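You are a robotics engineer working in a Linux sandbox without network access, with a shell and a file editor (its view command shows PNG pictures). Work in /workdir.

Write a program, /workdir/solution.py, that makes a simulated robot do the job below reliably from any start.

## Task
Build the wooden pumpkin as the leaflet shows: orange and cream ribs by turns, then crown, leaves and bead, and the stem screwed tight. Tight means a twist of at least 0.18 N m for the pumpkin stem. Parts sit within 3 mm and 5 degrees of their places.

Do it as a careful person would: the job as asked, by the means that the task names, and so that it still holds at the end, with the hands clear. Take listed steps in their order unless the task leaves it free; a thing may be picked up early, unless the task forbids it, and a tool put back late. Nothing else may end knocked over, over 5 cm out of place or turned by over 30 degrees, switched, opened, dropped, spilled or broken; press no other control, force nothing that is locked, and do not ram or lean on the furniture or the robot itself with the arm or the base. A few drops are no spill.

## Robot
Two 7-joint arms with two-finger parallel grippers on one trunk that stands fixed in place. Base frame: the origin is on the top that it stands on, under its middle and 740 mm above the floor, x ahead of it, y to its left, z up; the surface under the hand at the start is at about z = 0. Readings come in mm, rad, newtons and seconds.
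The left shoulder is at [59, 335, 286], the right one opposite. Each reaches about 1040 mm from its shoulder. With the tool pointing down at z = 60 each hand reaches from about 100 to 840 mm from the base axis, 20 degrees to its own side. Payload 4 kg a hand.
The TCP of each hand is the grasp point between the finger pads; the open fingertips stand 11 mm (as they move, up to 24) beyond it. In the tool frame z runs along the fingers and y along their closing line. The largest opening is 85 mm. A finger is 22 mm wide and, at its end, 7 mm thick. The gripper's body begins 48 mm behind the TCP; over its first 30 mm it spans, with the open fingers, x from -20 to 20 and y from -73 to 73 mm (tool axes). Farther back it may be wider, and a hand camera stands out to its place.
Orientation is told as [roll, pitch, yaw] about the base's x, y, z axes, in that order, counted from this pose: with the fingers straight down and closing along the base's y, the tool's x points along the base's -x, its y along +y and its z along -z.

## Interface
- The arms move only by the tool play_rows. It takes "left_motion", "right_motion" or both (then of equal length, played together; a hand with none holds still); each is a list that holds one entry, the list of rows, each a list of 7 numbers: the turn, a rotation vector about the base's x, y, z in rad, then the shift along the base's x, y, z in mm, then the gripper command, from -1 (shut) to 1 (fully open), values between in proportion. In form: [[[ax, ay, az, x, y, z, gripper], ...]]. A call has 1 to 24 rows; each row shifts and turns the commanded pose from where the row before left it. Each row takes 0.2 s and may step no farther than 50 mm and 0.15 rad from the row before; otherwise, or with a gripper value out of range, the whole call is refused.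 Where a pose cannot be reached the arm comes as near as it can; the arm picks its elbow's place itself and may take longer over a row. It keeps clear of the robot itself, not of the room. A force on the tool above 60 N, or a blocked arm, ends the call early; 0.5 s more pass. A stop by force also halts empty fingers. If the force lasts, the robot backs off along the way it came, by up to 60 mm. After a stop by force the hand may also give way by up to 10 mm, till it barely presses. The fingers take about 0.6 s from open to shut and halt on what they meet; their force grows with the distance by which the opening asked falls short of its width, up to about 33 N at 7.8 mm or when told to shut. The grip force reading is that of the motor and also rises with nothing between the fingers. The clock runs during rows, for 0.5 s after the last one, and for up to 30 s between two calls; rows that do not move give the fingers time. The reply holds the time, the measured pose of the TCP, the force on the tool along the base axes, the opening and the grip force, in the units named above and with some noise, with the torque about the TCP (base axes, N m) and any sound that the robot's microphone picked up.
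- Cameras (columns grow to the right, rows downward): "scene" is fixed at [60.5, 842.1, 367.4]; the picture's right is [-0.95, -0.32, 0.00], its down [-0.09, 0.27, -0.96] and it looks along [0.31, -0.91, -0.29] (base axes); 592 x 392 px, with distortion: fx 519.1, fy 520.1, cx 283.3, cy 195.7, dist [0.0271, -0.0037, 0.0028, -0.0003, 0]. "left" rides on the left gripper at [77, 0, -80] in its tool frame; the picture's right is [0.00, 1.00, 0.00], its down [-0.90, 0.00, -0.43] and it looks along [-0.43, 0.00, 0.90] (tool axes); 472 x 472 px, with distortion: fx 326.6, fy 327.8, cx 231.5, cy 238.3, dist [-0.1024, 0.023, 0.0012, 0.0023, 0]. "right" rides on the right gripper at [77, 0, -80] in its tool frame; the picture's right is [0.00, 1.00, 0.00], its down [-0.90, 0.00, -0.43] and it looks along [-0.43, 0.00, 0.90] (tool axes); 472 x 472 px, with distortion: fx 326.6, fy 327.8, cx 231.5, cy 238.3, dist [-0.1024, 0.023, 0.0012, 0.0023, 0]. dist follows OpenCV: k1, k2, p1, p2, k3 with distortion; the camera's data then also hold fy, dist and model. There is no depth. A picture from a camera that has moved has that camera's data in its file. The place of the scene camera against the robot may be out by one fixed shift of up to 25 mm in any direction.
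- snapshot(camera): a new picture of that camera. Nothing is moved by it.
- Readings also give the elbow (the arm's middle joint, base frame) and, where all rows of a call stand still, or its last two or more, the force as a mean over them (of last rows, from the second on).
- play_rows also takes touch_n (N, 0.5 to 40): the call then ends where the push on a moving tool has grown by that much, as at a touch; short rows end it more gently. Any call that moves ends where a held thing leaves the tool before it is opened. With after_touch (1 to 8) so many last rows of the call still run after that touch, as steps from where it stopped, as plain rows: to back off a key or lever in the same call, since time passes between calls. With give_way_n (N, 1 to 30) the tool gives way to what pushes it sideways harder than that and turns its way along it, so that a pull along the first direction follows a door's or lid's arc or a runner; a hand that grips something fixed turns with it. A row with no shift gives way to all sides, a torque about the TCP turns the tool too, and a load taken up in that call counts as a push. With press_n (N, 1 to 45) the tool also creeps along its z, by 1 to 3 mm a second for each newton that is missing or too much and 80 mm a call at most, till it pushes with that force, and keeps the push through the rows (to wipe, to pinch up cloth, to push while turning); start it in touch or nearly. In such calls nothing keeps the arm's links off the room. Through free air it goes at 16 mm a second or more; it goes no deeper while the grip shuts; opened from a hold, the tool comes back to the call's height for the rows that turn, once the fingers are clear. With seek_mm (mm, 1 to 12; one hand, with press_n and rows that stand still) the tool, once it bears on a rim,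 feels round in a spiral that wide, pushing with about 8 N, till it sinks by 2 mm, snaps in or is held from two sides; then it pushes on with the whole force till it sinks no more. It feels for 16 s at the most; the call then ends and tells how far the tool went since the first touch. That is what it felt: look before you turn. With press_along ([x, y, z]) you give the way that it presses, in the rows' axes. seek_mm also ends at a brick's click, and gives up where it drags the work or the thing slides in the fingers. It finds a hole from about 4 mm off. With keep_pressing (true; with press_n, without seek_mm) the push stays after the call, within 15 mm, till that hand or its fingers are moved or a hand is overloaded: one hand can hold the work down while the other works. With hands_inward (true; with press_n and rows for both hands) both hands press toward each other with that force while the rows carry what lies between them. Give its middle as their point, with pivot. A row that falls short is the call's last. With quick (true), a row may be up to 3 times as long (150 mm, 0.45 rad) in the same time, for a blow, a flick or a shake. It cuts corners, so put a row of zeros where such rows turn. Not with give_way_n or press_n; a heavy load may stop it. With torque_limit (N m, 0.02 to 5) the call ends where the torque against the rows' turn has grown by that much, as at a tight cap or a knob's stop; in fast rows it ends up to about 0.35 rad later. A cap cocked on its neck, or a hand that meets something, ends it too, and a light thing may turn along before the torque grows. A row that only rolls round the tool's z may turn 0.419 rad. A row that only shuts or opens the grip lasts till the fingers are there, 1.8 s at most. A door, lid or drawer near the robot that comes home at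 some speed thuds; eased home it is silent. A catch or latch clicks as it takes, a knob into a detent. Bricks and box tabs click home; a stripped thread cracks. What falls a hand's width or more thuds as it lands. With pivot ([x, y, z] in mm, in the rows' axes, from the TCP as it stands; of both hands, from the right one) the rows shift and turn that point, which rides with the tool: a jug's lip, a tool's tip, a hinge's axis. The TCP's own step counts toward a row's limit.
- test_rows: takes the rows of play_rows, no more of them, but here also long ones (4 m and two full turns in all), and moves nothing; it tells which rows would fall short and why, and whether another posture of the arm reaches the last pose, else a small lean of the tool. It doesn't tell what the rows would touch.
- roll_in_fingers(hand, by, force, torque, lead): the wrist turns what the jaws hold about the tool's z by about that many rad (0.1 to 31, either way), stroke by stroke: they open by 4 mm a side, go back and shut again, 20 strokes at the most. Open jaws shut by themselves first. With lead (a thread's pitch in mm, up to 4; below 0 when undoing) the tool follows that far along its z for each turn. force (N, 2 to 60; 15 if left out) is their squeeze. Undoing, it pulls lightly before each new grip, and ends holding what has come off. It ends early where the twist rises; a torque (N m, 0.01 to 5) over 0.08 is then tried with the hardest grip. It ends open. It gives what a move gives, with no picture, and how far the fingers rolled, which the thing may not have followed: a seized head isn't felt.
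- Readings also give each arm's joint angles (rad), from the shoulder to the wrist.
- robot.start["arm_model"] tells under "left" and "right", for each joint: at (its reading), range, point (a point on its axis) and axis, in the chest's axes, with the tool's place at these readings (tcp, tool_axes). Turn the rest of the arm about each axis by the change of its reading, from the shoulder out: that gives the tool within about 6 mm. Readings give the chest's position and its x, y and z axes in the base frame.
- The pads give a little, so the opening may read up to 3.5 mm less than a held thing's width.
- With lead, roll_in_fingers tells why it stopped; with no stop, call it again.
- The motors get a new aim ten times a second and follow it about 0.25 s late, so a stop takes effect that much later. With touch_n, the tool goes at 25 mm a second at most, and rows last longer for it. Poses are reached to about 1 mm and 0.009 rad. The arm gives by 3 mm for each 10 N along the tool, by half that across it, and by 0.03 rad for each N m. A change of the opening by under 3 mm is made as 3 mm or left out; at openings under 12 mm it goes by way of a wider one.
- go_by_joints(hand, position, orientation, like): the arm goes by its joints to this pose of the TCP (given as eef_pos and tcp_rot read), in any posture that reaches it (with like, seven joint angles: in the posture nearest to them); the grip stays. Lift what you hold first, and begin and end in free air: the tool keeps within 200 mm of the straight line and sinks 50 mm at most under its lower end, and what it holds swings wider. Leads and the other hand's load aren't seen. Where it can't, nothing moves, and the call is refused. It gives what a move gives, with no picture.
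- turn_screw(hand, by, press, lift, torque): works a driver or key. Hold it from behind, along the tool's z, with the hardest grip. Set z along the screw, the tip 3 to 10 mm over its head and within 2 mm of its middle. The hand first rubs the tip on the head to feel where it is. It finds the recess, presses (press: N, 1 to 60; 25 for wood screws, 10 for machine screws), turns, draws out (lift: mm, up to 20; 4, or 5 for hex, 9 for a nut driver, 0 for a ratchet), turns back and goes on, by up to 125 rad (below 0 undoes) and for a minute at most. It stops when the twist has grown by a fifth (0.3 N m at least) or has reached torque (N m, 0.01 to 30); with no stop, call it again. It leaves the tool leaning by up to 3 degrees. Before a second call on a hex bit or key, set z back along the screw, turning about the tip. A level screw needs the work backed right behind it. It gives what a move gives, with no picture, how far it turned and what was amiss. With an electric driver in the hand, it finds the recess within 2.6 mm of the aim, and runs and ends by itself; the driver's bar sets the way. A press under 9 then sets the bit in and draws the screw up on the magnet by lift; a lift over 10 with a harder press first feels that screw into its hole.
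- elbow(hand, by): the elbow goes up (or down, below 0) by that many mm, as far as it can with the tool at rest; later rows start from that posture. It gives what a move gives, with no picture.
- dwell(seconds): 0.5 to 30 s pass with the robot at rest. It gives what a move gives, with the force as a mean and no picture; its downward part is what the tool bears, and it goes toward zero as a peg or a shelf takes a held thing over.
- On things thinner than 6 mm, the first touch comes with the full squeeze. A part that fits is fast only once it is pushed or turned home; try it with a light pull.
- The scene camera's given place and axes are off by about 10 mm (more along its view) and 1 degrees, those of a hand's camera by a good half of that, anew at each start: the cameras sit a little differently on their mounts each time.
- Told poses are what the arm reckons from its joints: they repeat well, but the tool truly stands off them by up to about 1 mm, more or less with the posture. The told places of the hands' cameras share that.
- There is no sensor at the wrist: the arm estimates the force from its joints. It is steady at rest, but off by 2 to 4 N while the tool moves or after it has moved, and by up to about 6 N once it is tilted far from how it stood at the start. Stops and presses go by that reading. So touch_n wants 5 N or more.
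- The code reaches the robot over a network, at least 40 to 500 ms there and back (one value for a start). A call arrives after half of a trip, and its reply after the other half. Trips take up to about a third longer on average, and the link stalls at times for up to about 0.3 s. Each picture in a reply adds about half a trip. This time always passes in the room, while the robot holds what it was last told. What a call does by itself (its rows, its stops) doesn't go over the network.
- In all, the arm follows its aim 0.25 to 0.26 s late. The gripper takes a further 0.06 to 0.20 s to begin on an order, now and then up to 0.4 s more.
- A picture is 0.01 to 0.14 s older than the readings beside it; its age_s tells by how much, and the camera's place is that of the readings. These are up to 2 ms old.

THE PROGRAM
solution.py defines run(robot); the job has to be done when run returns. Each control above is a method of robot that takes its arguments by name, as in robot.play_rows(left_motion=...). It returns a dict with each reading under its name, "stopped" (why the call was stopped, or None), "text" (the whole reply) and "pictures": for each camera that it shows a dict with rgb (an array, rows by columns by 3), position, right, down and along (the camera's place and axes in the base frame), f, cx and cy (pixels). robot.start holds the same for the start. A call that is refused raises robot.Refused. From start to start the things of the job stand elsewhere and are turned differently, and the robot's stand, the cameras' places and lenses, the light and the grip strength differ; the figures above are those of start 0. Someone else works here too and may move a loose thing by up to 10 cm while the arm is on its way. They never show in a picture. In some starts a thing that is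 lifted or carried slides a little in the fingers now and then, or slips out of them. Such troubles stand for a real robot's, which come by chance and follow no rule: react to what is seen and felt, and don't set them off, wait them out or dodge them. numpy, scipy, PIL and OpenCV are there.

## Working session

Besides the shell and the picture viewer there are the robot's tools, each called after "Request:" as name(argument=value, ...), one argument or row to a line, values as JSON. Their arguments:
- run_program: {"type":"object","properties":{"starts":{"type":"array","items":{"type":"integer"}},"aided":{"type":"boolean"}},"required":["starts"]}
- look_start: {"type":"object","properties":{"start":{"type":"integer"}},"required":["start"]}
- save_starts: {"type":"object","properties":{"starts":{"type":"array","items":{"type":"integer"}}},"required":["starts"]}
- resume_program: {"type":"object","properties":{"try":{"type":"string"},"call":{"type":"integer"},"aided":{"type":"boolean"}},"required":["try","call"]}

Start 0 reads:
time: 0.0
left_eef_pos: [424.9, 176.0, 337.6]
left_tcp_rot: [0.0, 0.0, 0.0]
left_wrist_force: [0.0, 0.0, 0.0]
left_moment: [0.0, 0.0, 0.0]
left_width: 85.1
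left_gripper_force: 0.0
left_joint angles: [-0.281, 0.328, -0.939, 1.504, 0.265, 1.442, 2.477]
left_elbow: [184.0, 374.2, 686.1]
right_eef_pos: [469.3, -274.2, 354.7]
right_tcp_rot: [0.0, 0.0, -0.002]
right_wrist_force: [0.0, 0.0, 0.0]
right_moment: [0.0, 0.0, 0.0]
right_width: 85.1
right_gripper_force: 0.2
right_joint angles: [-0.641, 0.508, -1.29, 1.4, 0.487, 1.585, 2.538]
right_elbow: [214.1, -457.1, 656.1]
chest position: [0.0, 0.0, 285.8]
chest axes: [[1.0, -0.0004, 0.0], [0.0004, 1.0, 0.0], [0.0, 0.0, 1.0]]
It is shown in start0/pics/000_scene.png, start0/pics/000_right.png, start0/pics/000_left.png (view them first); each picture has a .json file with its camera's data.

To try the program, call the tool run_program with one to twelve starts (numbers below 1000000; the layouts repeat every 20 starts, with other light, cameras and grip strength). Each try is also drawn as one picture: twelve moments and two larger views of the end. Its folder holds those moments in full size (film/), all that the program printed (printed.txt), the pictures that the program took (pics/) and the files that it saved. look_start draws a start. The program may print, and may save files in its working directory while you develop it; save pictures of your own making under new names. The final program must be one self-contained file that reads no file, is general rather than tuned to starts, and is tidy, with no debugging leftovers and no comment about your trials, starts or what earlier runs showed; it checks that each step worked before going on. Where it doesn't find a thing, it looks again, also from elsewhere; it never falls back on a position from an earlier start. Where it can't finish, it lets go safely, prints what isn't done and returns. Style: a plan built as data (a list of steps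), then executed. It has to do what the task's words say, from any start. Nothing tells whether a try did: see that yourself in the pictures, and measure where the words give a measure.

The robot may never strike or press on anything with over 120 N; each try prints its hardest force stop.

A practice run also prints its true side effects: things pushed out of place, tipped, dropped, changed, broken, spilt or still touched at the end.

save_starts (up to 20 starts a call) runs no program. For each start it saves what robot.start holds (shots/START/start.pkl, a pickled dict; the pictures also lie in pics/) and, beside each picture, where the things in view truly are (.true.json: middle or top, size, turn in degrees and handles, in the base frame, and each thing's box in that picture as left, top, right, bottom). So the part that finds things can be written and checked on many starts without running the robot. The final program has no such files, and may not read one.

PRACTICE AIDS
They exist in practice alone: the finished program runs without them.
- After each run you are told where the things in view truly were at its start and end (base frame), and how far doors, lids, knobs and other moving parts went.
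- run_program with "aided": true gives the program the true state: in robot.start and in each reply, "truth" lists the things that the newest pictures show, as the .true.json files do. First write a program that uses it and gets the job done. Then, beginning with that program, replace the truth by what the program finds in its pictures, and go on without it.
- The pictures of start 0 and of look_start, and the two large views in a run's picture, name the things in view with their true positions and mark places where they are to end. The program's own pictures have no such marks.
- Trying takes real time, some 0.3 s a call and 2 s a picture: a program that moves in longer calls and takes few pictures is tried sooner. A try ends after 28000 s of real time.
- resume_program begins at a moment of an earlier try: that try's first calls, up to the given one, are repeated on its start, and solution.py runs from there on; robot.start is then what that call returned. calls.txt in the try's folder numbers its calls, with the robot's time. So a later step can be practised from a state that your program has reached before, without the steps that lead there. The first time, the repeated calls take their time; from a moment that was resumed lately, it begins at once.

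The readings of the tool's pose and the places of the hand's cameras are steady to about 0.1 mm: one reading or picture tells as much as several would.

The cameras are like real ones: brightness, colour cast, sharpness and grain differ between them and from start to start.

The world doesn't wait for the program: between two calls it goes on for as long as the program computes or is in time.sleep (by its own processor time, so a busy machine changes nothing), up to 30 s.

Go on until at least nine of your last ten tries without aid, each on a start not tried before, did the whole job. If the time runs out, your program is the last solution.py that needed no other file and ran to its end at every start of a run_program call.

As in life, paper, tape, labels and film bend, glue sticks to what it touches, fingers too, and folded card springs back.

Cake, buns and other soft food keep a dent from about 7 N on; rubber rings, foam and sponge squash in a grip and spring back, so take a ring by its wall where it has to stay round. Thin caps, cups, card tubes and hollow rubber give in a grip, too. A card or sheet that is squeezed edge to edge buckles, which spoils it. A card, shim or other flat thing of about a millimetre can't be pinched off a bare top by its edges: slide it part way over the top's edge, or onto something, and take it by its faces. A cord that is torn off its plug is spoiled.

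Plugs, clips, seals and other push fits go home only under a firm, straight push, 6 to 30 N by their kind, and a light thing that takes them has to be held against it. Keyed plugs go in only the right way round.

```bash
cd /workdir; ls -laR . | head -50; cat start0/pics/*.json; nproc; python3 -c "import cv2, scipy, numpy; print(cv2.__version__, scipy.__version__, numpy.__version__)"; python3 --version
```

```text
.:
total 16
drwxr-xr-x  4 agent agent 4096 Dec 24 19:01 .
drwxr-xr-x 22 root  root  4096 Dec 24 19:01 ..
drwxr-xr-x  2 agent agent 4096 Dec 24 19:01 pics
drwxr-xr-x  3 agent agent 4096 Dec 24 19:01 start0

./pics:
total 8
drwxr-xr-x 2 agent agent 4096 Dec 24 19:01 .
drwxr-xr-x 4 agent agent 4096 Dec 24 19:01 ..

./start0:
total 12
drwxr-xr-x 3 agent agent 4096 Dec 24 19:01 .
drwxr-xr-x 4 agent agent 4096 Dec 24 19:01 ..
drwxr-xr-x 2 agent agent 4096 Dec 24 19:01 pics

./start0/pics:
total 1036
drwxr-xr-x 2 agent agent   4096 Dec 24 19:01 .
drwxr-xr-x 3 agent agent   4096 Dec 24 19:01 ..
-rw-r--r-- 1 agent agent    269 Jan  1  1970 000_left.json
-rw-r--r-- 1 agent agent 316363 Jan  1  1970 000_left.png
-rw-r--r-- 1 agent agent    270 Jan  1  1970 000_right.json
-rw-r--r-- 1 agent agent 323617 Jan  1  1970 000_right.png
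-rw-r--r-- 1 agent agent    273 Jan  1  1970 000_scene.json
-rw-r--r-- 1 agent agent 390297 Jan  1  1970 000_scene.png
{"position": [348.3, 175.8, 417.1], "right": [0.0008, 1.0, 0.0008], "down": [0.9023, -0.0011, 0.4311], "along": [0.4311, 0.0004, -0.9023], "f": 326.6, "cx": 231.5, "cy": 238.3, "fy": 327.8, "dist": [-0.1024, 0.023, 0.0012, 0.0023, 0], "model": "radial", "age_s": 0.107}{"position": [393.1, -274.3, 434.4], "right": [0.0013, 1.0, 0.0012], "down": [0.9022, -0.0018, 0.4313], "along": [0.4313, 0.0005, -0.9022], "f": 326.6, "cx": 231.5, "cy": 238.3, "fy": 327.8, "dist": [-0.1024, 0.023, 0.0012, 0.0023, 0], "model": "radial", "age_s": 0.109}{"position": [60.5, 842.1, 367.4], "right": [-0.9462, -0.3236, 0.0], "down": [-0.0939, 0.2745, -0.957], "along": [0.3096, -0.9055, -0.2901], "f": 519.1, "cx": 283.3, "cy": 195.7, "fy": 520.1, "dist": [0.0271, -0.0037, 0.0028, -0.0003, 0], "model": "radial", "age_s": 0.097}2
4.12.0 1.16.1 2.3.5
Python 3.13.15
```

View /workdir/start0/pics/000_scene.png

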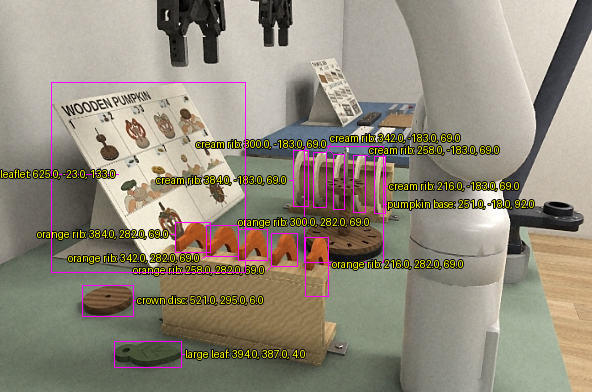

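View /workdir/start0/pics/000_right.png

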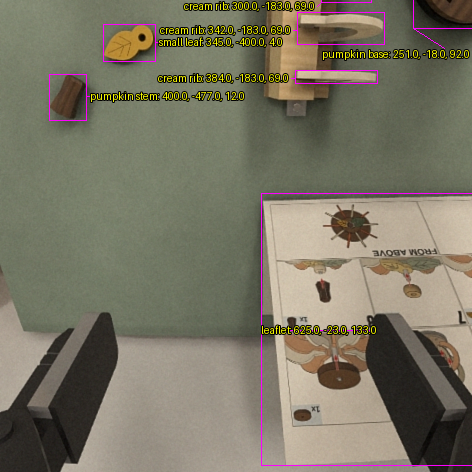

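View /workdir/start0/pics/000_left.png

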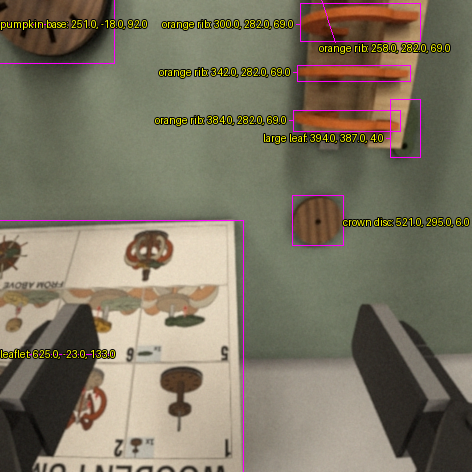

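Request:
save_starts(
  starts=[0,1,2,3,4,5,6,7,8,9,10,11,12,13,14,15,16,17,18,19],
)

```text
shots/0: start.pkl, pics/000_scene.true.json, pics/000_right.true.json, pics/000_left.true.json
shots/1: start.pkl, pics/000_scene.true.json, pics/000_right.true.json, pics/000_left.true.json
shots/2: start.pkl, pics/000_scene.true.json, pics/000_right.true.json, pics/000_left.true.json
shots/3: start.pkl, pics/000_scene.true.json, pics/000_right.true.json, pics/000_left.true.json
shots/4: start.pkl, pics/000_scene.true.json, pics/000_right.true.json, pics/000_left.true.json
shots/5: start.pkl, pics/000_scene.true.json, pics/000_right.true.json, pics/000_left.true.json
shots/6: start.pkl, pics/000_scene.true.json, pics/000_right.true.json, pics/000_left.true.json
shots/7: start.pkl, pics/000_scene.true.json, pics/000_right.true.json, pics/000_left.true.json
shots/8: start.pkl, pics/000_scene.true.json, pics/000_right.true.json, pics/000_left.true.json
shots/9: start.pkl, pics/000_scene.true.json, pics/000_right.true.json, pics/000_left.true.json
shots/10: start.pkl, pics/000_scene.true.json, pics/000_right.true.json, pics/000_left.true.json
shots/11: start.pkl, pics/000_scene.true.json, pics/000_right.true.json, pics/000_left.true.json
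shots/12: start.pkl, pics/000_scene.true.json, pics/000_right.true.json, pics/000_left.true.json
shots/13: start.pkl, pics/000_scene.true.json, pics/000_right.true.json, pics/000_left.true.json
shots/14: start.pkl, pics/000_scene.true.json, pics/000_right.true.json, pics/000_left.true.json
shots/15: start.pkl, pics/000_scene.true.json, pics/000_right.true.json, pics/000_left.true.json
shots/16: start.pkl, pics/000_scene.true.json, pics/000_right.true.json, pics/000_left.true.json
shots/17: start.pkl, pics/000_scene.true.json, pics/000_right.true.json, pics/000_left.true.json
shots/18: start.pkl, pics/000_scene.true.json, pics/000_right.true.json, pics/000_left.true.json
shots/19: start.pkl, pics/000_scene.true.json, pics/000_right.true.json, pics/000_left.true.json
```

Request:
look_start(
  start=1,
)

```text
time: 0.0
left_eef_pos: [421.8, 182.7, 307.2]
left_tcp_rot: [0.0, 0.002, 0.0]
left_wrist_force: [0.0, 0.0, 0.0]
left_moment: [0.0, 0.0, 0.0]
left_width: 85.1
left_gripper_force: 0.1
left_joint angles: [-0.176, 0.284, -0.735, 1.604, 0.195, 1.33, 2.557]
left_elbow: [170.9, 357.1, 691.0]
right_eef_pos: [440.5, -131.6, 307.0]
right_tcp_rot: [0.002, 0.0, 0.0]
right_wrist_force: [0.0, 0.0, 0.0]
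right_moment: [0.0, 0.0, 0.0]
right_width: 85.1
right_gripper_force: 0.0
right_joint angles: [0.005, 0.374, -0.682, 1.487, 0.237, 1.365, 2.438]
right_elbow: [209.0, -335.8, 679.0]
chest position: [-0.1, 0.1, 285.8]
chest axes: [[1.0, -0.0004, 0.0], [0.0004, 1.0, 0.0], [0.0, 0.0, 1.0]]
pictures: runs/002_start1/pics/000_scene.png, runs/002_start1/pics/000_right.png, runs/002_start1/pics/000_left.png
```

```bash
cd /workdir; ls shots/0 shots/0/pics; cat shots/0/pics/000_scene.true.json; echo; cat shots/0/pics/000_right.true.json; echo; python3 -c "
import pickle
d=pickle.load(open('shots/0/start.pkl','rb'))
for k,v in d.items():
    if k=='pictures':
        for c,p in v.items(): print(c,{a:(b if a!='rgb' else b.shape) for a,b in p.items()})
    else: print(k,repr(v))
"
```

```text
shots/0:
pics
start.pkl

shots/0/pics:
000_left.json
000_left.png
000_left.true.json
000_right.json
000_right.png
000_right.true.json
000_scene.json
000_scene.png
000_scene.true.json
{"time_s": 0.0, "things": [{"name": "pumpkin base", "centre": [251.0, -18.0, 92.0], "size": [140.0, 140.0, 184.0], "yaw": 150.0, "tilt": 0, "foot_top_z": [0.0, 184.0], "box": [304, 146, 383, 262]}, {"name": "orange rib", "centre": [216.0, 282.0, 69.0], "size": [82.0, 6.0, 128.0], "yaw": -90.0, "tilt": 0, "foot_top_z": [5.0, 134.0], "box": [305, 237, 328, 296]}, {"name": "orange rib", "centre": [258.0, 282.0, 69.0], "size": [82.0, 6.0, 128.0], "yaw": -90.0, "tilt": 0, "foot_top_z": [5.0, 134.0], "box": [271, 233, 297, 266]}, {"name": "orange rib", "centre": [300.0, 282.0, 69.0], "size": [82.0, 6.0, 128.0], "yaw": -90.0, "tilt": 0, "foot_top_z": [5.0, 134.0], "box": [238, 229, 267, 260]}, {"name": "orange rib", "centre": [342.0, 282.0, 69.0], "size": [82.0, 6.0, 128.0], "yaw": -90.0, "tilt": 0, "foot_top_z": [5.0, 134.0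], "box": [206, 225, 238, 256]}, {"name": "orange rib", "centre": [384.0, 282.0, 69.0], "size": [82.0, 6.0, 128.0], "yaw": -90.0, "tilt": 0, "foot_top_z": [5.0, 134.0], "box": [175, 222, 210, 252]}, {"name": "cream rib", "centre": [216.0, -183.0, 69.0], "size": [82.0, 6.0, 128.0], "yaw": 90.0, "tilt": 0, "foot_top_z": [5.0, 134.0], "box": [374, 156, 385, 213]}, {"name": "cream rib", "centre": [258.0, -183.0, 69.0], "size": [82.0, 6.0, 128.0], "yaw": 90.0, "tilt": 0, "foot_top_z": [5.0, 134.0], "box": [353, 155, 365, 212]}, {"name": "cream rib", "centre": [300.0, -183.0, 69.0], "size": [82.0, 6.0, 128.0], "yaw": 90.0, "tilt": 0, "foot_top_z": [5.0, 134.0], "box": [333, 154, 344, 209]}, {"name": "cream rib", "centre": [342.0, -183.0, 69.0], "size": [82.0, 6.0, 128.0], "yaw": 90.0, "tilt": 0, "foot_top_z": [5.0, 134.0], "box": [313, 152, 326, 207]}, {"name": "cream rib", "centre": [384.0, -183.0, 69.0], "size": [82.0, 6.0, 128.0], "yaw": 90.0, "tilt": 0, "foot_top_z": [5.0, 134.0], "box": [293, 150, 308, 206]}, {"name": "crown disc", "centre": [521.0, 295.0, 6.0], "size": [66.0, 66.0, 12.0], "yaw": -165.0, "tilt": 0, "foot_top_z": [0.0, 12.0], "box": [82, 285, 133, 316]}, {"name": "large leaf", "centre": [394.0, 387.0, 4.0], "size": [79.0, 39.0, 8.0], "yaw": -164.0, "tilt": 0, "foot_top_z": [0.0, 8.0], "box": [114, 341, 181, 367]}, {"name": "small leaf", "centre": [345.0, -400.0, 4.0], "size": [63.0, 29.0, 8.0], "yaw": -70.0, "tilt": 0, "foot_top_z": [0.0, 8.0]}, {"name": "pumpkin stem", "centre": [400.0, -477.0, 12.0], "size": [32.0, 28.0, 45.0], "yaw": -122.0, "tilt": 94, "foot_top_z": [-3.0, 28.0]}, {"name": "leaflet", "centre": [625.0, -23.0, 133.0], "size": [420.0, 193.0, 265.0], "yaw": -88.0, "tilt": 0, "foot_top_z": [0.0, 265.0], "box": [51, 82, 245, 272]}]}
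{"time_s": 0.0, "things": [{"name": "pumpkin base", "centre": [251.0, -18.0, 92.0], "size": [140.0, 140.0, 184.0], "yaw": 150.0, "tilt": 0, "foot_top_z": [0.0, 184.0], "box": [413, -7, 476, 28]}, {"name": "orange rib", "centre": [216.0, 282.0, 69.0], "size": [82.0, 6.0, 128.0], "yaw": -90.0, "tilt": 0, "foot_top_z": [5.0, 134.0]}, {"name": "orange rib", "centre": [258.0, 282.0, 69.0], "size": [82.0, 6.0, 128.0], "yaw": -90.0, "tilt": 0, "foot_top_z": [5.0, 134.0]}, {"name": "orange rib", "centre": [300.0, 282.0, 69.0], "size": [82.0, 6.0, 128.0], "yaw": -90.0, "tilt": 0, "foot_top_z": [5.0, 134.0]}, {"name": "orange rib", "centre": [342.0, 282.0, 69.0], "size": [82.0, 6.0, 128.0], "yaw": -90.0, "tilt": 0, "foot_top_z": [5.0, 134.0]}, {"name": "orange rib", "centre": [384.0, 282.0, 69.0], "size": [82.0, 6.0, 128.0], "yaw": -90.0, "tilt": 0, "foot_top_z": [5.0, 134.0]}, {"name": "cream rib", "centre": [216.0, -183.0, 69.0], "size": [82.0, 6.0, 128.0], "yaw": 90.0, "tilt": 0, "foot_top_z": [5.0, 134.0]}, {"name": "cream rib", "centre": [258.0, -183.0, 69.0], "size": [82.0, 6.0, 128.0], "yaw": 90.0, "tilt": 0, "foot_top_z": [5.0, 134.0]}, {"name": "cream rib", "centre": [300.0, -183.0, 69.0], "size": [82.0, 6.0, 128.0], "yaw": 90.0, "tilt": 0, "foot_top_z": [5.0, 134.0], "box": [321, -11, 371, 2]}, {"name": "cream rib", "centre": [342.0, -183.0, 69.0], "size": [82.0, 6.0, 128.0], "yaw": 90.0, "tilt": 0, "foot_top_z": [5.0, 134.0], "box": [297, 12, 384, 44]}, {"name": "cream rib", "centre": [384.0, -183.0, 69.0], "size": [82.0, 6.0, 128.0], "yaw": 90.0, "tilt": 0, "foot_top_z": [5.0, 134.0], "box": [295, 70, 377, 83]}, {"name": "crown disc", "centre": [521.0, 295.0, 6.0], "size": [66.0, 66.0, 12.0], "yaw": -165.0, "tilt": 0, "foot_top_z": [0.0, 12.0]}, {"name": "large leaf",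 "centre": [394.0, 387.0, 4.0], "size": [79.0, 39.0, 8.0], "yaw": -164.0, "tilt": 0, "foot_top_z": [0.0, 8.0]}, {"name": "small leaf", "centre": [345.0, -400.0, 4.0], "size": [63.0, 29.0, 8.0], "yaw": -70.0, "tilt": 0, "foot_top_z": [0.0, 8.0], "box": [103, 24, 155, 61]}, {"name": "pumpkin stem", "centre": [400.0, -477.0, 12.0], "size": [32.0, 28.0, 45.0], "yaw": -122.0, "tilt": 94, "foot_top_z": [-3.0, 28.0], "box": [49, 74, 86, 120]}, {"name": "leaflet", "centre": [625.0, -23.0, 133.0], "size": [420.0, 193.0, 265.0], "yaw": -88.0, "tilt": 0, "foot_top_z": [0.0, 265.0], "box": [261, 193, 483, 465]}]}
stopped None
text 'time: 0.0\nleft_eef_pos: [424.9, 176.0, 337.6]\nleft_tcp_rot: [0.0, 0.0, 0.0]\nleft_wrist_force: [0.0, 0.0, 0.0]\nleft_moment: [0.0, 0.0, 0.0]\nleft_width: 85.1\nleft_gripper_force: 0.0\nleft_joint angles: [-0.281, 0.328, -0.939, 1.504, 0.265, 1.442, 2.477]\nleft_elbow: [184.0, 374.2, 686.1]\nright_eef_pos: [469.3, -274.2, 354.7]\nright_tcp_rot: [0.0, 0.0, -0.002]\nright_wrist_force: [0.0, 0.0, 0.0]\nright_moment: [0.0, 0.0, 0.0]\nright_width: 85.1\nright_gripper_force: 0.2\nright_joint angles: [-0.641, 0.508, -1.29, 1.4, 0.487, 1.585, 2.538]\nright_elbow: [214.1, -457.1, 656.1]\nchest position: [0.0, 0.0, 285.8]\nchest axes: [[1.0, -0.0004, 0.0], [0.0004, 1.0, 0.0], [0.0, 0.0, 1.0]]'
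time 0.0
left_eef_pos [424.9, 176.0, 337.6]
left_tcp_rot [0.0, 0.0, 0.0]
left_wrist_force [0.0, 0.0, 0.0]
left_moment [0.0, 0.0, 0.0]
left_width 85.1
left_gripper_force 0.0
left_joint angles [-0.281, 0.328, -0.939, 1.504, 0.265, 1.442, 2.477]
left_elbow [184.0, 374.2, 686.1]
right_eef_pos [469.3, -274.2, 354.7]
right_tcp_rot [0.0, 0.0, -0.002]
right_wrist_force [0.0, 0.0, 0.0]
right_moment [0.0, 0.0, 0.0]
right_width 85.1
right_gripper_force 0.2
right_joint angles [-0.641, 0.508, -1.29, 1.4, 0.487, 1.585, 2.538]
right_elbow [214.1, -457.1, 656.1]
chest position [0.0, 0.0, 285.8]
chest axes [[1.0, -0.0004, 0.0], [0.0004, 1.0, 0.0], [0.0, 0.0, 1.0]]
scene {'position': array([ 60.5, 842.1, 367.4]), 'right': array([-0.9462, -0.3236,  0.    ]), 'down': array([-0.0939,  0.2745, -0.957 ]), 'along': array([ 0.3096, -0.9055, -0.2901]), 'f': 519.1, 'cx': 283.3, 'cy': 195.7, 'fy': 520.1, 'dist': array([ 0.0271, -0.0037,  0.0028, -0.0003,  0.    ]), 'model': 'radial', 'age_s': 0.097, 'rgb': (392, 592, 3)}
right {'position': array([ 393.1, -274.3,  434.4]), 'right': array([0.0013, 1.    , 0.0012]), 'down': array([ 0.9022, -0.0018,  0.4313]), 'along': array([ 4.313e-01,  5.000e-04, -9.022e-01]), 'f': 326.6, 'cx': 231.5, 'cy': 238.3, 'fy': 327.8, 'dist': array([-0.1024,  0.023 ,  0.0012,  0.0023,  0.    ]), 'model': 'radial', 'age_s': 0.109, 'rgb': (472, 472, 3)}
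left {'position': array([348.3, 175.8, 417.1]), 'right': array([8.e-04, 1.e+00, 8.e-04]), 'down': array([ 0.9023, -0.0011,  0.4311]), 'along': array([ 4.311e-01,  4.000e-04, -9.023e-01]), 'f': 326.6, 'cx': 231.5, 'cy': 238.3, 'fy': 327.8, 'dist': array([-0.1024,  0.023 ,  0.0012,  0.0023,  0.    ]), 'model': 'radial', 'age_s': 0.107, 'rgb': (472, 472, 3)}
arm_model {'left': {'at': [-0.28135, 0.32847, -0.93899, 1.50517, 0.26581, 1.44164, 2.4761], 'range': [[-3.05433, 3.05433], [-2.19911, 2.19911], [-3.05433, 3.05433], [0.03491, 2.53073], [-3.05433, 3.05433], [-2.04204, 2.04204], [-3.05433, 3.05433]], 'point': [[60.0, 330.0, -128.3], [58.5, 335.2, 0.0], [122.0, 360.1, 199.2], [183.5, 374.0, 399.9], [342.4, 241.3, 374.9], [424.9, 176.3, 361.3], [424.9, 176.1, 193.9]], 'axis': [[0.0, 0.0, -1.0], [-0.2777, 0.9607, 0.0], [0.31, 0.0896, 0.9465], [0.5697, 0.7795, -0.2604], [0.7798, -0.6127, -0.1281], [0.6178, 0.7863, 0.0001], [0.0006, -0.0003, -1.0]], 'slides': [False, False, False, False, False, False, False], 'tcp': [425.0, 176.1, 51.8], 'tool_axes': [[-1.0, 0.0004, -0.0006], [0.0004, 1.0, -0.0003], [0.0006, -0.0003, -1.0]]}, 'right': {'at': [-0.64088, 0.50824, -1.2905, 1.40045, 0.48712, 1.58563, 2.53753], 'range': [[-3.05433, 3.05433], [-2.19911, 2.19911], [-3.05433, 3.05433], [0.03491, 2.53073], [-3.05433, 3.05433], [-2.04204, 2.04204], [-3.05433, 3.05433]], 'point': [[60.0, -330.0, -128.3], [56.8, -334.3, 0.0], [135.0, -400.6, 183.8], [213.9, -457.3, 370.6], [382.3, -334.4, 376.8], [469.4, -274.1, 378.4], [469.4, -274.0, 211.0]], 'axis': [[0.0, 0.0, 1.0], [0.5979, 0.8015, 0.0], [-0.3901, 0.291, -0.8736], [-0.5075, 0.7236, 0.4677], [-0.8233, -0.5674, -0.0155], [-0.5675, 0.8234, -0.0004], [-0.0008, -0.0001, 1.0]], 'slides': [False, False, False, False, False, False, False], 'tcp':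 [469.5, -274.0, 68.9], 'tool_axes': [[-1.0, 0.0006, -0.0008], [0.0006, 1.0, 0.0001], [0.0008, 0.0001, -1.0]]}}
```

View /workdir/runs/002_start1/pics/000_scene.png

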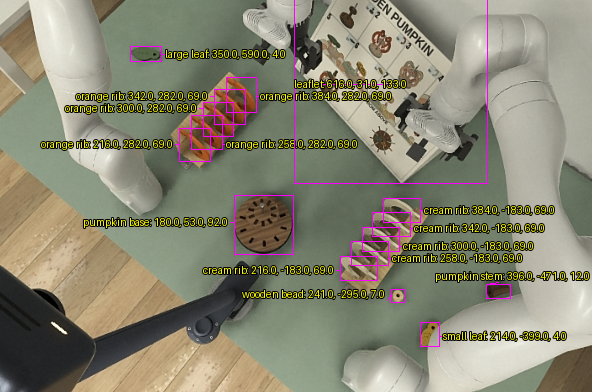

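```bash
cd /workdir; cat > tab.py <<'E'
import json,pickle,numpy as np
for s in range(20):
    th={}
    for c in ['scene','left','right']:
        for t in json.load(open(f'shots/{s}/pics/000_{c}.true.json'))['things']:
            th[(t['name'],tuple(t['centre']))]=t
    d=pickle.load(open(f'shots/{s}/start.pkl','rb'))
    print('START',s,'scene',d['pictures']['scene']['position'],d['pictures']['scene']['rgb'].shape,d['pictures']['scene']['f'],'| hand',d['pictures']['left']['rgb'].shape,d['pictures']['left']['f'],d['pictures']['right']['f'],d['pictures']['left']['dist'],d['left_eef_pos'],d['right_eef_pos'],d['chest position'])
    seen=set()
    for (n,c),t in th.items():
        if 'rib' in n:
            if n in seen: continue
            seen.add(n)
        print('    ',n,c,t['size'],t['yaw'],t['tilt'],t['foot_top_z'], {k:v for k,v in t.items() if k not in('name','centre','size','yaw','tilt','foot_top_z','box')} or '')
E
python3 tab.py
```

```text
START 0 scene [ 60.5 842.1 367.4] (392, 592, 3) 519.1 | hand (472, 472, 3) 326.6 326.6 [-0.1024  0.023   0.0012  0.0023  0.    ] [424.9, 176.0, 337.6] [469.3, -274.2, 354.7] [0.0, 0.0, 285.8]
     pumpkin base (251.0, -18.0, 92.0) [140.0, 140.0, 184.0] 150.0 0 [0.0, 184.0] 
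     orange rib (216.0, 282.0, 69.0) [82.0, 6.0, 128.0] -90.0 0 [5.0, 134.0] 
     cream rib (216.0, -183.0, 69.0) [82.0, 6.0, 128.0] 90.0 0 [5.0, 134.0] 
     crown disc (521.0, 295.0, 6.0) [66.0, 66.0, 12.0] -165.0 0 [0.0, 12.0] 
     large leaf (394.0, 387.0, 4.0) [79.0, 39.0, 8.0] -164.0 0 [0.0, 8.0] 
     small leaf (345.0, -400.0, 4.0) [63.0, 29.0, 8.0] -70.0 0 [0.0, 8.0] 
     pumpkin stem (400.0, -477.0, 12.0) [32.0, 28.0, 45.0] -122.0 94 [-3.0, 28.0] 
     leaflet (625.0, -23.0, 133.0) [420.0, 193.0, 265.0] -88.0 0 [0.0, 265.0] 
START 1 scene [ -25.5 -101.9 1157.8] (392, 592, 3) 485.5 | hand (472, 472, 3) 326.6 326.6 [-0.1024  0.023   0.0012  0.0023  0.    ] [421.8, 182.7, 307.2] [440.5, -131.6, 307.0] [-0.1, 0.1, 285.8]
     pumpkin base (180.0, 53.0, 92.0) [140.0, 140.0, 184.0] -30.0 0 [0.0, 184.0] 
     orange rib (216.0, 282.0, 69.0) [82.0, 6.0, 128.0] -90.0 0 [5.0, 134.0] 
     cream rib (216.0, -183.0, 69.0) [82.0, 6.0, 128.0] 90.0 0 [5.0, 134.0] 
     large leaf (350.0, 590.0, 4.0) [79.0, 39.0, 8.0] 121.0 0 [0.0, 8.0] 
     small leaf (214.0, -399.0, 4.0) [63.0, 29.0, 8.0] -179.0 0 [0.0, 8.0] 
     wooden bead (241.0, -295.0, 7.0) [28.0, 28.0, 14.0] -46.0 0 [0.0, 14.0] 
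     pumpkin stem (396.0, -471.0, 12.0) [32.0, 28.0, 45.0] 49.0 94 [-3.0, 28.0] 
     leaflet (616.0, 31.0, 133.0) [420.0, 193.0, 265.0] -103.0 0 [0.0, 265.0] 
START 2 scene [-580.5  770.4  694.9] (392, 592, 3) 540.4 | hand (472, 472, 3) 326.6 326.6 [-0.1024  0.023   0.0012  0.0023  0.    ] [517.8, 306.3, 299.4] [445.5, -113.9, 276.0] [0.0, 0.1, 285.9]
     pumpkin base (358.0, 114.0, 92.0) [140.0, 140.0, 184.0] 7.0 0 [0.0, 184.0] 
     orange rib (216.0, 282.0, 69.0) [82.0, 6.0, 128.0] -90.0 0 [5.0, 134.0] 
     cream rib (216.0, -183.0, 69.0) [82.0, 6.0, 128.0] 90.0 0 [5.0, 134.0] 
     crown disc (113.0, 138.0, 6.0) [66.0, 66.0, 12.0] -140.0 0 [0.0, 12.0] 
     large leaf (386.0, 417.0, 4.0) [79.0, 39.0, 8.0] -120.0 0 [0.0, 8.0] 
     small leaf (224.0, -383.0, 4.0) [63.0, 29.0, 8.0] 34.0 0 [0.0, 8.0] 
     wooden bead (241.0, -306.0, 7.0) [28.0, 28.0, 14.0] 165.0 0 [0.0, 14.0] 
     pumpkin stem (407.0, -345.0, 12.0) [32.0, 28.0, 45.0] 85.0 94 [-3.0, 28.0] 
START 3 scene [  73.  -979.8  491.2] (392, 592, 3) 407.2 | hand (472, 472, 3) 326.6 326.6 [-0.1024  0.023   0.0012  0.0023  0.    ] [459.8, -3.3, 369.2] [399.8, -368.8, 289.4] [0.1, 0.1, 285.7]
     pumpkin base (202.0, -50.0, 92.0) [140.0, 140.0, 184.0] -49.0 0 [0.0, 184.0] 
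     orange rib (216.0, 182.0, 69.0) [82.0, 6.0, 128.0] -90.0 0 [5.0, 134.0] 
     cream rib (216.0, -283.0, 69.0) [82.0, 6.0, 128.0] 90.0 0 [5.0, 134.0] 
     crown disc (107.0, 114.0, 6.0) [66.0, 66.0, 12.0] -72.0 0 [0.0, 12.0] 
     large leaf (226.0, 398.0, 4.0) [79.0, 39.0, 8.0] 144.0 0 [0.0, 8.0] 
     small leaf (120.0, -552.0, 4.0) [63.0, 29.0, 8.0] 29.0 0 [0.0, 8.0] 
     wooden bead (306.0, -422.0, 7.0) [28.0, 28.0, 14.0] -71.0 0 [0.0, 14.0] 
     pumpkin stem (283.0, -555.0, 12.0) [32.0, 28.0, 45.0] 156.0 94 [-3.0, 28.0] 
START 4 scene [ -88.4  179.6 1052. ] (392, 592, 3) 408.5 | hand (472, 472, 3) 326.6 326.6 [-0.1024  0.023   0.0012  0.0023  0.    ] [422.1, 181.7, 283.7] [407.5, -214.1, 362.4] [-0.0, 0.1, 285.7]
     pumpkin base (183.0, 16.0, 92.0) [140.0, 140.0, 184.0] -127.0 0 [0.0, 184.0] 
     orange rib (166.0, 232.0, 69.0) [82.0, 6.0, 128.0] -90.0 0 [5.0, 134.0] 
     cream rib (166.0, -233.0, 69.0) [82.0, 6.0, 128.0] 90.0 0 [5.0, 134.0] 
     crown disc (68.0, 477.0, 6.0) [66.0, 66.0, 12.0] 143.0 0 [0.0, 12.0] 
     large leaf (409.0, 397.0, 4.0) [79.0, 39.0, 8.0] 100.0 0 [0.0, 8.0] 
     small leaf (191.0, -358.0, 4.0) [63.0, 29.0, 8.0] 79.0 0 [0.0, 8.0] 
     wooden bead (247.0, -390.0, 7.0) [28.0, 28.0, 14.0] -179.0 0 [0.0, 14.0] 
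     pumpkin stem (342.0, -374.0, 12.0) [32.0, 28.0, 45.0] 14.0 94 [-3.0, 28.0] 
START 5 scene [-305.9  379.7 1448.1] (392, 592, 3) 540.4 | hand (472, 472, 3) 326.6 326.6 [-0.1024  0.023   0.0012  0.0023  0.    ] [207.7, 781.6, 293.5] [370.6, 62.7, 239.2] [-0.0, -0.1, 285.9]
     pumpkin base (318.0, 281.0, 92.0) [140.0, 140.0, 184.0] -7.0 0 [0.0, 184.0] 
     orange rib (166.0, 532.0, 69.0) [82.0, 6.0, 128.0] -90.0 0 [5.0, 134.0] 
     cream rib (166.0, 67.0, 69.0) [82.0, 6.0, 128.0] 90.0 0 [5.0, 134.0] 
     crown disc (198.0, 718.0, 6.0) [66.0, 66.0, 12.0] 34.0 0 [0.0, 12.0] 
     large leaf (346.0, 840.0, 4.0) [79.0, 39.0, 8.0] -7.0 0 [0.0, 8.0] 
     small leaf (102.0, 38.0, 4.0) [63.0, 29.0, 8.0] 98.0 0 [0.0, 8.0] 
     wooden bead (206.0, -123.0, 7.0) [28.0, 28.0, 14.0] 172.0 0 [0.0, 14.0] 
     pumpkin stem (232.0, -195.0, 12.0) [32.0, 28.0, 45.0] 23.0 94 [-3.0, 28.0] 
START 6 scene [1221.7 -523.7  553.4] (392, 592, 3) 444.4 | hand (472, 472, 3) 326.6 326.6 [-0.1024  0.023   0.0012  0.0023  0.    ] [535.7, 90.8, 273.6] [517.6, -288.2, 271.9] [0.1, 0.1, 285.8]
     pumpkin base (377.0, -98.0, 92.0) [140.0, 140.0, 184.0] -37.0 0 [0.0, 184.0] 
     orange rib (167.0, -134.0, 69.0) [82.0, 6.0, 128.0] 0.0 0 [5.0, 134.0] 
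     cream rib (633.0, -134.0, 69.0) [82.0, 6.0, 128.0] 180.0 0 [5.0, 134.0] 
     crown disc (109.0, 168.0, 6.0) [66.0, 66.0, 12.0] 111.0 0 [0.0, 12.0] 
     large leaf (1.0, -114.0, 4.0) [79.0, 39.0, 8.0] -166.0 0 [0.0, 8.0] 
     small leaf (813.0, -240.0, 4.0) [63.0, 29.0, 8.0] 142.0 0 [0.0, 8.0] 
     wooden bead (757.0, 72.0, 7.0) [28.0, 28.0, 14.0] -78.0 0 [0.0, 14.0] 
     pumpkin stem (892.0, -31.0, 12.0) [32.0, 28.0, 45.0] -38.0 94 [-3.0, 28.0] 
START 7 scene [  289.9 -1140.    755.7] (392, 592, 3) 443.9 | hand (472, 472, 3) 326.6 326.6 [-0.1024  0.023   0.0012  0.0023  0.    ] [454.5, -69.2, 369.0] [359.1, -500.1, 363.2] [0.1, 0.1, 285.8]
     pumpkin base (258.0, -360.0, 92.0) [140.0, 140.0, 184.0] 146.0 0 [0.0, 184.0] 
     orange rib (165.0, -142.0, 69.0) [82.0, 6.0, 128.0] -45.0 0 [5.0, 134.0] 
     cream rib (494.0, -471.0, 69.0) [82.0, 6.0, 128.0] 135.0 0 [5.0, 134.0] 
     crown disc (-50.0, -176.0, 6.0) [66.0, 66.0, 12.0] 94.0 0 [0.0, 12.0] 
     large leaf (149.0, 162.0, 4.0) [79.0, 39.0, 8.0] 19.0 0 [0.0, 8.0] 
     small leaf (481.0, -678.0, 4.0) [63.0, 29.0, 8.0] -79.0 0 [0.0, 8.0] 
     wooden bead (718.0, -542.0, 7.0) [28.0, 28.0, 14.0] 45.0 0 [0.0, 14.0] 
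     pumpkin stem (773.0, -450.0, 12.0) [32.0, 28.0, 45.0] 158.0 94 [-3.0, 28.0] 
START 8 scene [-139.9 1037.2  517.6] (392, 592, 3) 489.0 | hand (472, 472, 3) 326.6 326.6 [-0.1024  0.023   0.0012  0.0023  0.    ] [368.0, 563.4, 329.1] [375.2, 21.6, 338.0] [-0.1, -0.0, 285.7]
     pumpkin base (251.0, 271.0, 92.0) [140.0, 140.0, 184.0] -45.0 0 [0.0, 184.0] 
     orange rib (216.0, 532.0, 69.0) [82.0, 6.0, 128.0] -90.0 0 [5.0, 134.0] 
     cream rib (216.0, 67.0, 69.0) [82.0, 6.0, 128.0] 90.0 0 [5.0, 134.0] 
     crown disc (71.0, 555.0, 6.0) [66.0, 66.0, 12.0] 81.0 0 [0.0, 12.0] 
     large leaf (360.0, 689.0, 4.0) [79.0, 39.0, 8.0] 160.0 0 [0.0, 8.0] 
     small leaf (271.0, -147.0, 4.0) [63.0, 29.0, 8.0] -136.0 0 [0.0, 8.0] 
     wooden bead (309.0, -73.0, 7.0) [28.0, 28.0, 14.0] 87.0 0 [0.0, 14.0] 
     pumpkin stem (475.0, -162.0, 12.0) [32.0, 28.0, 45.0] -108.0 94 [-3.0, 28.0] 
START 9 scene [-160.4 1378.4  616.8] (392, 592, 3) 540.4 | hand (472, 472, 3) 326.6 326.6 [-0.1024  0.023   0.0012  0.0023  0.    ] [444.9, 607.3, 268.3] [370.6, 64.0, 338.8] [-0.1, 0.1, 285.7]
     pumpkin base (217.0, 350.0, 92.0) [140.0, 140.0, 184.0] -42.0 0 [0.0, 184.0] 
     orange rib (216.0, 532.0, 69.0) [82.0, 6.0, 128.0] -90.0 0 [5.0, 134.0] 
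     cream rib (216.0, 67.0, 69.0) [82.0, 6.0, 128.0] 90.0 0 [5.0, 134.0] 
     crown disc (90.0, 570.0, 6.0) [66.0, 66.0, 12.0] 99.0 0 [0.0, 12.0] 
     large leaf (228.0, 668.0, 4.0) [79.0, 39.0, 8.0] 93.0 0 [0.0, 8.0] 
     wooden bead (432.0, 115.0, 7.0) [28.0, 28.0, 14.0] 33.0 0 [0.0, 14.0] 
     pumpkin stem (191.0, -114.0, 12.0) [32.0, 28.0, 45.0] -176.0 94 [-3.0, 28.0] 
     leaflet (577.0, 261.0, 133.0) [420.0, 193.0, 265.0] -94.0 0 [0.0, 265.0] 
START 10 scene [ 884.9 1396.8  460. ] (392, 592, 3) 540.4 | hand (472, 472, 3) 326.6 326.6 [-0.1024  0.023   0.0012  0.0023  0.    ] [441.6, 587.0, 310.7] [369.6, 69.3, 238.9] [0.0, -0.1, 285.8]
     pumpkin base (377.0, 270.0, 92.0) [140.0, 140.0, 184.0] 102.0 0 [0.0, 184.0] 
     orange rib (494.0, 471.0, 69.0) [82.0, 6.0, 128.0] -135.0 0 [5.0, 134.0] 
     cream rib (165.0, 142.0, 69.0) [82.0, 6.0, 128.0] 45.0 0 [5.0, 134.0] 
     crown disc (416.0, 595.0, 6.0) [66.0, 66.0, 12.0] 125.0 0 [0.0, 12.0] 
     large leaf (711.0, 507.0, 4.0) [79.0, 39.0, 8.0] -121.0 0 [0.0, 8.0] 
     small leaf (78.0, 62.0, 4.0) [63.0, 29.0, 8.0] -15.0 0 [0.0, 8.0] 
     leaflet (592.0, 67.0, 133.0) [420.0, 193.0, 265.0] -139.0 0 [0.0, 265.0] 
START 11 scene [ -63.6 -137.3 1079.8] (392, 592, 3) 487.8 | hand (472, 472, 3) 326.6 326.6 [-0.1024  0.023   0.0012  0.0023  0.    ] [425.4, 174.8, 339.5] [443.5, -122.1, 291.8] [-0.0, -0.0, 285.7]
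     pumpkin base (176.0, 59.0, 92.0) [140.0, 140.0, 184.0] 177.0 0 [0.0, 184.0] 
     orange rib (216.0, 283.0, 69.0) [82.0, 6.0, 128.0] -90.0 0 [5.0, 134.0] 
     cream rib (216.0, -183.0, 69.0) [82.0, 6.0, 128.0] 90.0 0 [5.0, 134.0] 
     crown disc (226.0, 459.0, 6.0) [66.0, 66.0, 12.0] 161.0 0 [0.0, 12.0] 
     large leaf (451.0, 450.0, 4.0) [79.0, 39.0, 8.0] -175.0 0 [0.0, 8.0] 
     small leaf (213.0, -307.0, 4.0) [63.0, 29.0, 8.0] 165.0 0 [0.0, 8.0] 
     wooden bead (353.0, -296.0, 7.0) [28.0, 28.0, 14.0] 67.0 0 [0.0, 14.0] 
     pumpkin stem (348.0, -374.0, 12.0) [32.0, 28.0, 45.0] -108.0 94 [-3.0, 28.0] 
START 12 scene [   11.8 -1084.1   558.1] (392, 592, 3) 410.3 | hand (472, 472, 3) 326.6 326.6 [-0.1024  0.023   0.0012  0.0023  0.    ] [458.3, -38.1, 369.7] [452.4, -503.2, 280.5] [0.2, 0.0, 285.7]
     pumpkin base (315.0, -209.0, 92.0) [140.0, 140.0, 184.0] -56.0 0 [0.0, 184.0] 
     orange rib (216.0, 82.0, 69.0) [82.0, 6.0, 128.0] -90.0 0 [5.0, 134.0] 
     cream rib (216.0, -383.0, 69.0) [82.0, 6.0, 128.0] 90.0 0 [5.0, 134.0] 
     crown disc (410.0, 218.0, 6.0) [66.0, 66.0, 12.0] 104.0 0 [0.0, 12.0] 
     small leaf (231.0, -676.0, 4.0) [63.0, 29.0, 8.0] -66.0 0 [0.0, 8.0] 
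     wooden bead (423.0, -464.0, 7.0) [28.0, 28.0, 14.0] 127.0 0 [0.0, 14.0] 
     pumpkin stem (397.0, -707.0, 12.0) [32.0, 28.0, 45.0] -124.0 94 [-3.0, 28.0] 
     leaflet (564.0, -93.0, 133.0) [420.0, 193.0, 265.0] -85.0 0 [0.0, 265.0] 
START 13 scene [-515.3 2188.1  905.3] (392, 592, 3) 540.4 | hand (472, 472, 3) 326.6 326.6 [-0.1024  0.023   0.0012  0.0023  0.    ] [208.3, 781.8, 260.8] [372.5, 54.1, 238.8] [-0.2, 0.0, 285.8]
     pumpkin base (333.0, 344.0, 92.0) [140.0, 140.0, 184.0] -54.0 0 [0.0, 184.0] 
     orange rib (216.0, 532.0, 69.0) [82.0, 6.0, 128.0] -90.0 0 [5.0, 134.0] 
     cream rib (216.0, 67.0, 69.0) [82.0, 6.0, 128.0] 90.0 0 [5.0, 134.0] 
     crown disc (168.0, 713.0, 6.0) [66.0, 66.0, 12.0] -146.0 0 [0.0, 12.0] 
     large leaf (344.0, 667.0, 4.0) [79.0, 39.0, 8.0] -123.0 0 [0.0, 8.0] 
     small leaf (211.0, -125.0, 4.0) [63.0, 29.0, 8.0] -99.0 0 [0.0, 8.0] 
     wooden bead (279.0, -69.0, 7.0) [28.0, 28.0, 14.0] 43.0 0 [0.0, 14.0] 
     pumpkin stem (372.0, -192.0, 12.0) [32.0, 28.0, 45.0] 152.0 94 [-3.0, 28.0] 
START 14 scene [135.9 942.3 362.8] (392, 592, 3) 487.7 | hand (472, 472, 3) 326.6 326.6 [-0.1024  0.023   0.0012  0.0023  0.    ] [415.0, 197.5, 352.5] [495.6, -225.2, 291.6] [0.1, -0.2, 285.9]
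     pumpkin base (236.0, 42.0, 92.0) [140.0, 140.0, 184.0] -177.0 0 [0.0, 184.0] 
     orange rib (216.0, 282.0, 69.0) [82.0, 6.0, 128.0] -90.0 0 [5.0, 134.0] 
     cream rib (216.0, -183.0, 69.0) [82.0, 6.0, 128.0] 90.0 0 [5.0, 134.0] 
     crown disc (317.0, 169.0, 6.0) [66.0, 66.0, 12.0] -96.0 0 [0.0, 12.0] 
     large leaf (338.0, 463.0, 4.0) [79.0, 39.0, 8.0] 65.0 0 [0.0, 8.0] 
     small leaf (198.0, -289.0, 4.0) [63.0, 29.0, 8.0] 25.0 0 [0.0, 8.0] 
     wooden bead (400.0, -327.0, 7.0) [28.0, 28.0, 14.0] -114.0 0 [0.0, 14.0] 
     leaflet (578.0, 129.0, 133.0) [420.0, 193.0, 265.0] -102.0 0 [0.0, 265.0] 
START 15 scene [  684.  -1188.9   546. ] (392, 592, 3) 492.5 | hand (472, 472, 3) 326.6 326.6 [-0.1024  0.023   0.0012  0.0023  0.    ] [542.4, -33.6, 295.4] [164.6, -654.0, 317.5] [0.0, -0.1, 285.8]
     pumpkin base (427.0, -320.0, 92.0) [140.0, 140.0, 184.0] 30.0 0 [0.0, 184.0] 
     orange rib (165.0, -142.0, 69.0) [82.0, 6.0, 128.0] -45.0 0 [5.0, 134.0] 
     cream rib (494.0, -471.0, 69.0) [82.0, 6.0, 128.0] 135.0 0 [5.0, 134.0] 
     crown disc (41.0, -110.0, 6.0) [66.0, 66.0, 12.0] 63.0 0 [0.0, 12.0] 
     small leaf (557.0, -623.0, 4.0) [63.0, 29.0, 8.0] -121.0 0 [0.0, 8.0] 
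     wooden bead (612.0, -561.0, 7.0) [28.0, 28.0, 14.0] 67.0 0 [0.0, 14.0] 
     pumpkin stem (767.0, -584.0, 12.0) [32.0, 28.0, 45.0] -118.0 94 [-3.0, 28.0] 
     leaflet (555.0, 49.0, 133.0) [420.0, 193.0, 265.0] -35.0 0 [0.0, 265.0] 
START 16 scene [-119.8 1084.6  448.4] (392, 592, 3) 449.3 | hand (472, 472, 3) 326.6 326.6 [-0.1024  0.023   0.0012  0.0023  0.    ] [373.7, 465.9, 323.1] [451.2, 88.6, 314.8] [-0.1, -0.0, 285.8]
     pumpkin base (254.0, 230.0, 92.0) [140.0, 140.0, 184.0] 14.0 0 [0.0, 184.0] 
     orange rib (216.0, 532.0, 69.0) [82.0, 6.0, 128.0] -90.0 0 [5.0, 134.0] 
     cream rib (216.0, 67.0, 69.0) [82.0, 6.0, 128.0] 90.0 0 [5.0, 134.0] 
     crown disc (92.0, 677.0, 6.0) [66.0, 66.0, 12.0] -180.0 0 [0.0, 12.0] 
     large leaf (406.0, 710.0, 4.0) [79.0, 39.0, 8.0] 14.0 0 [0.0, 8.0] 
     small leaf (83.0, -178.0, 4.0) [63.0, 29.0, 8.0] -8.0 0 [0.0, 8.0] 
     leaflet (617.0, 399.0, 133.0) [420.0, 193.0, 265.0] -78.0 0 [0.0, 265.0] 
START 17 scene [ 469.6 1151.6  543.5] (392, 592, 3) 502.5 | hand (472, 472, 3) 326.6 326.6 [-0.1024  0.023   0.0012  0.0023  0.    ] [467.8, 589.7, 292.4] [375.8, 20.2, 332.5] [0.2, -0.0, 285.6]
     pumpkin base (400.0, 213.0, 92.0) [140.0, 140.0, 184.0] 128.0 0 [0.0, 184.0] 
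     orange rib (494.0, 471.0, 69.0) [82.0, 6.0, 128.0] -135.0 0 [5.0, 134.0] 
     cream rib (165.0, 142.0, 69.0) [82.0, 6.0, 128.0] 45.0 0 [5.0, 134.0] 
     crown disc (377.0, 594.0, 6.0) [66.0, 66.0, 12.0] 72.0 0 [0.0, 12.0] 
     large leaf (660.0, 592.0, 4.0) [79.0, 39.0, 8.0] -118.0 0 [0.0, 8.0] 
     small leaf (55.0, 211.0, 4.0) [63.0, 29.0, 8.0] 171.0 0 [0.0, 8.0] 
     wooden bead (85.0, 69.0, 7.0) [28.0, 28.0, 14.0] -90.0 0 [0.0, 14.0] 
     pumpkin stem (29.0, -175.0, 12.0) [32.0, 28.0, 45.0] -146.0 94 [-3.0, 28.0] 
START 18 scene [-425.5 -135.5  457.4] (392, 592, 3) 491.5 | hand (472, 472, 3) 326.6 326.6 [-0.1024  0.023   0.0012  0.0023  0.    ] [397.0, 529.2, 320.4] [375.9, 2.2, 292.7] [0.0, 0.0, 285.5]
     pumpkin base (372.0, 262.0, 92.0) [140.0, 140.0, 184.0] 150.0 0 [0.0, 184.0] 
     orange rib (494.0, 471.0, 69.0) [82.0, 6.0, 128.0] -135.0 0 [5.0, 134.0] 
     cream rib (165.0, 142.0, 69.0) [82.0, 6.0, 128.0] 45.0 0 [5.0, 134.0] 
     crown disc (458.0, 596.0, 6.0) [66.0, 66.0, 12.0] -93.0 0 [0.0, 12.0] 
     large leaf (724.0, 694.0, 4.0) [79.0, 39.0, 8.0] 145.0 0 [0.0, 8.0] 
     small leaf (42.0, 138.0, 4.0) [63.0, 29.0, 8.0] 19.0 0 [0.0, 8.0] 
     pumpkin stem (148.0, -138.0, 12.0) [32.0, 28.0, 45.0] 171.0 94 [-3.0, 28.0] 
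     leaflet (558.0, -40.0, 133.0) [420.0, 193.0, 265.0] -130.0 0 [0.0, 265.0] 
START 19 scene [1147.2 -556.8  570. ] (392, 592, 3) 425.5 | hand (472, 472, 3) 326.6 326.6 [-0.1024  0.023   0.0012  0.0023  0.    ] [426.7, 170.6, 317.0] [466.6, -279.0, 351.9] [0.2, 0.0, 285.9]
     pumpkin base (473.0, -16.0, 92.0) [140.0, 140.0, 184.0] 165.0 0 [0.0, 184.0] 
     orange rib (167.0, -134.0, 69.0) [82.0, 6.0, 128.0] 0.0 0 [5.0, 134.0] 
     cream rib (633.0, -134.0, 69.0) [82.0, 6.0, 128.0] 180.0 0 [5.0, 134.0] 
     crown disc (-84.0, -207.0, 6.0) [66.0, 66.0, 12.0] 64.0 0 [0.0, 12.0] 
     large leaf (37.0, -114.0, 4.0) [79.0, 39.0, 8.0] 91.0 0 [0.0, 8.0] 
     small leaf (873.0, -139.0, 4.0) [63.0, 29.0, 8.0] -162.0 0 [0.0, 8.0] 
     wooden bead (789.0, -82.0, 7.0) [28.0, 28.0, 14.0] 126.0 0 [0.0, 14.0] 
     pumpkin stem (783.0, 41.0, 12.0) [32.0, 28.0, 45.0] -65.0 94 [-3.0, 28.0] 
```

```bash
cd /workdir; cat > mont.py <<'E'
import pickle,numpy as np,cv2
for k in range(2):
    ims=[]
    for s in range(k*10,k*10+10):
        d=pickle.load(open(f'shots/{s}/start.pkl','rb'))
        im=d['pictures']['scene']['rgb'][...,::-1]
        im=cv2.resize(im,(592,392)).copy()
        cv2.putText(im,str(s),(5,25),0,1,(0,0,255),2)
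        ims.append(im)
    ims+= [ims[0]*0]*2
    cv2.imwrite(f'pics/m{k}.png',np.vstack([np.hstack(ims[i*3:i*3+3]) for i in range(4)]))
E
python3 mont.py
```

```text
(no output)
```

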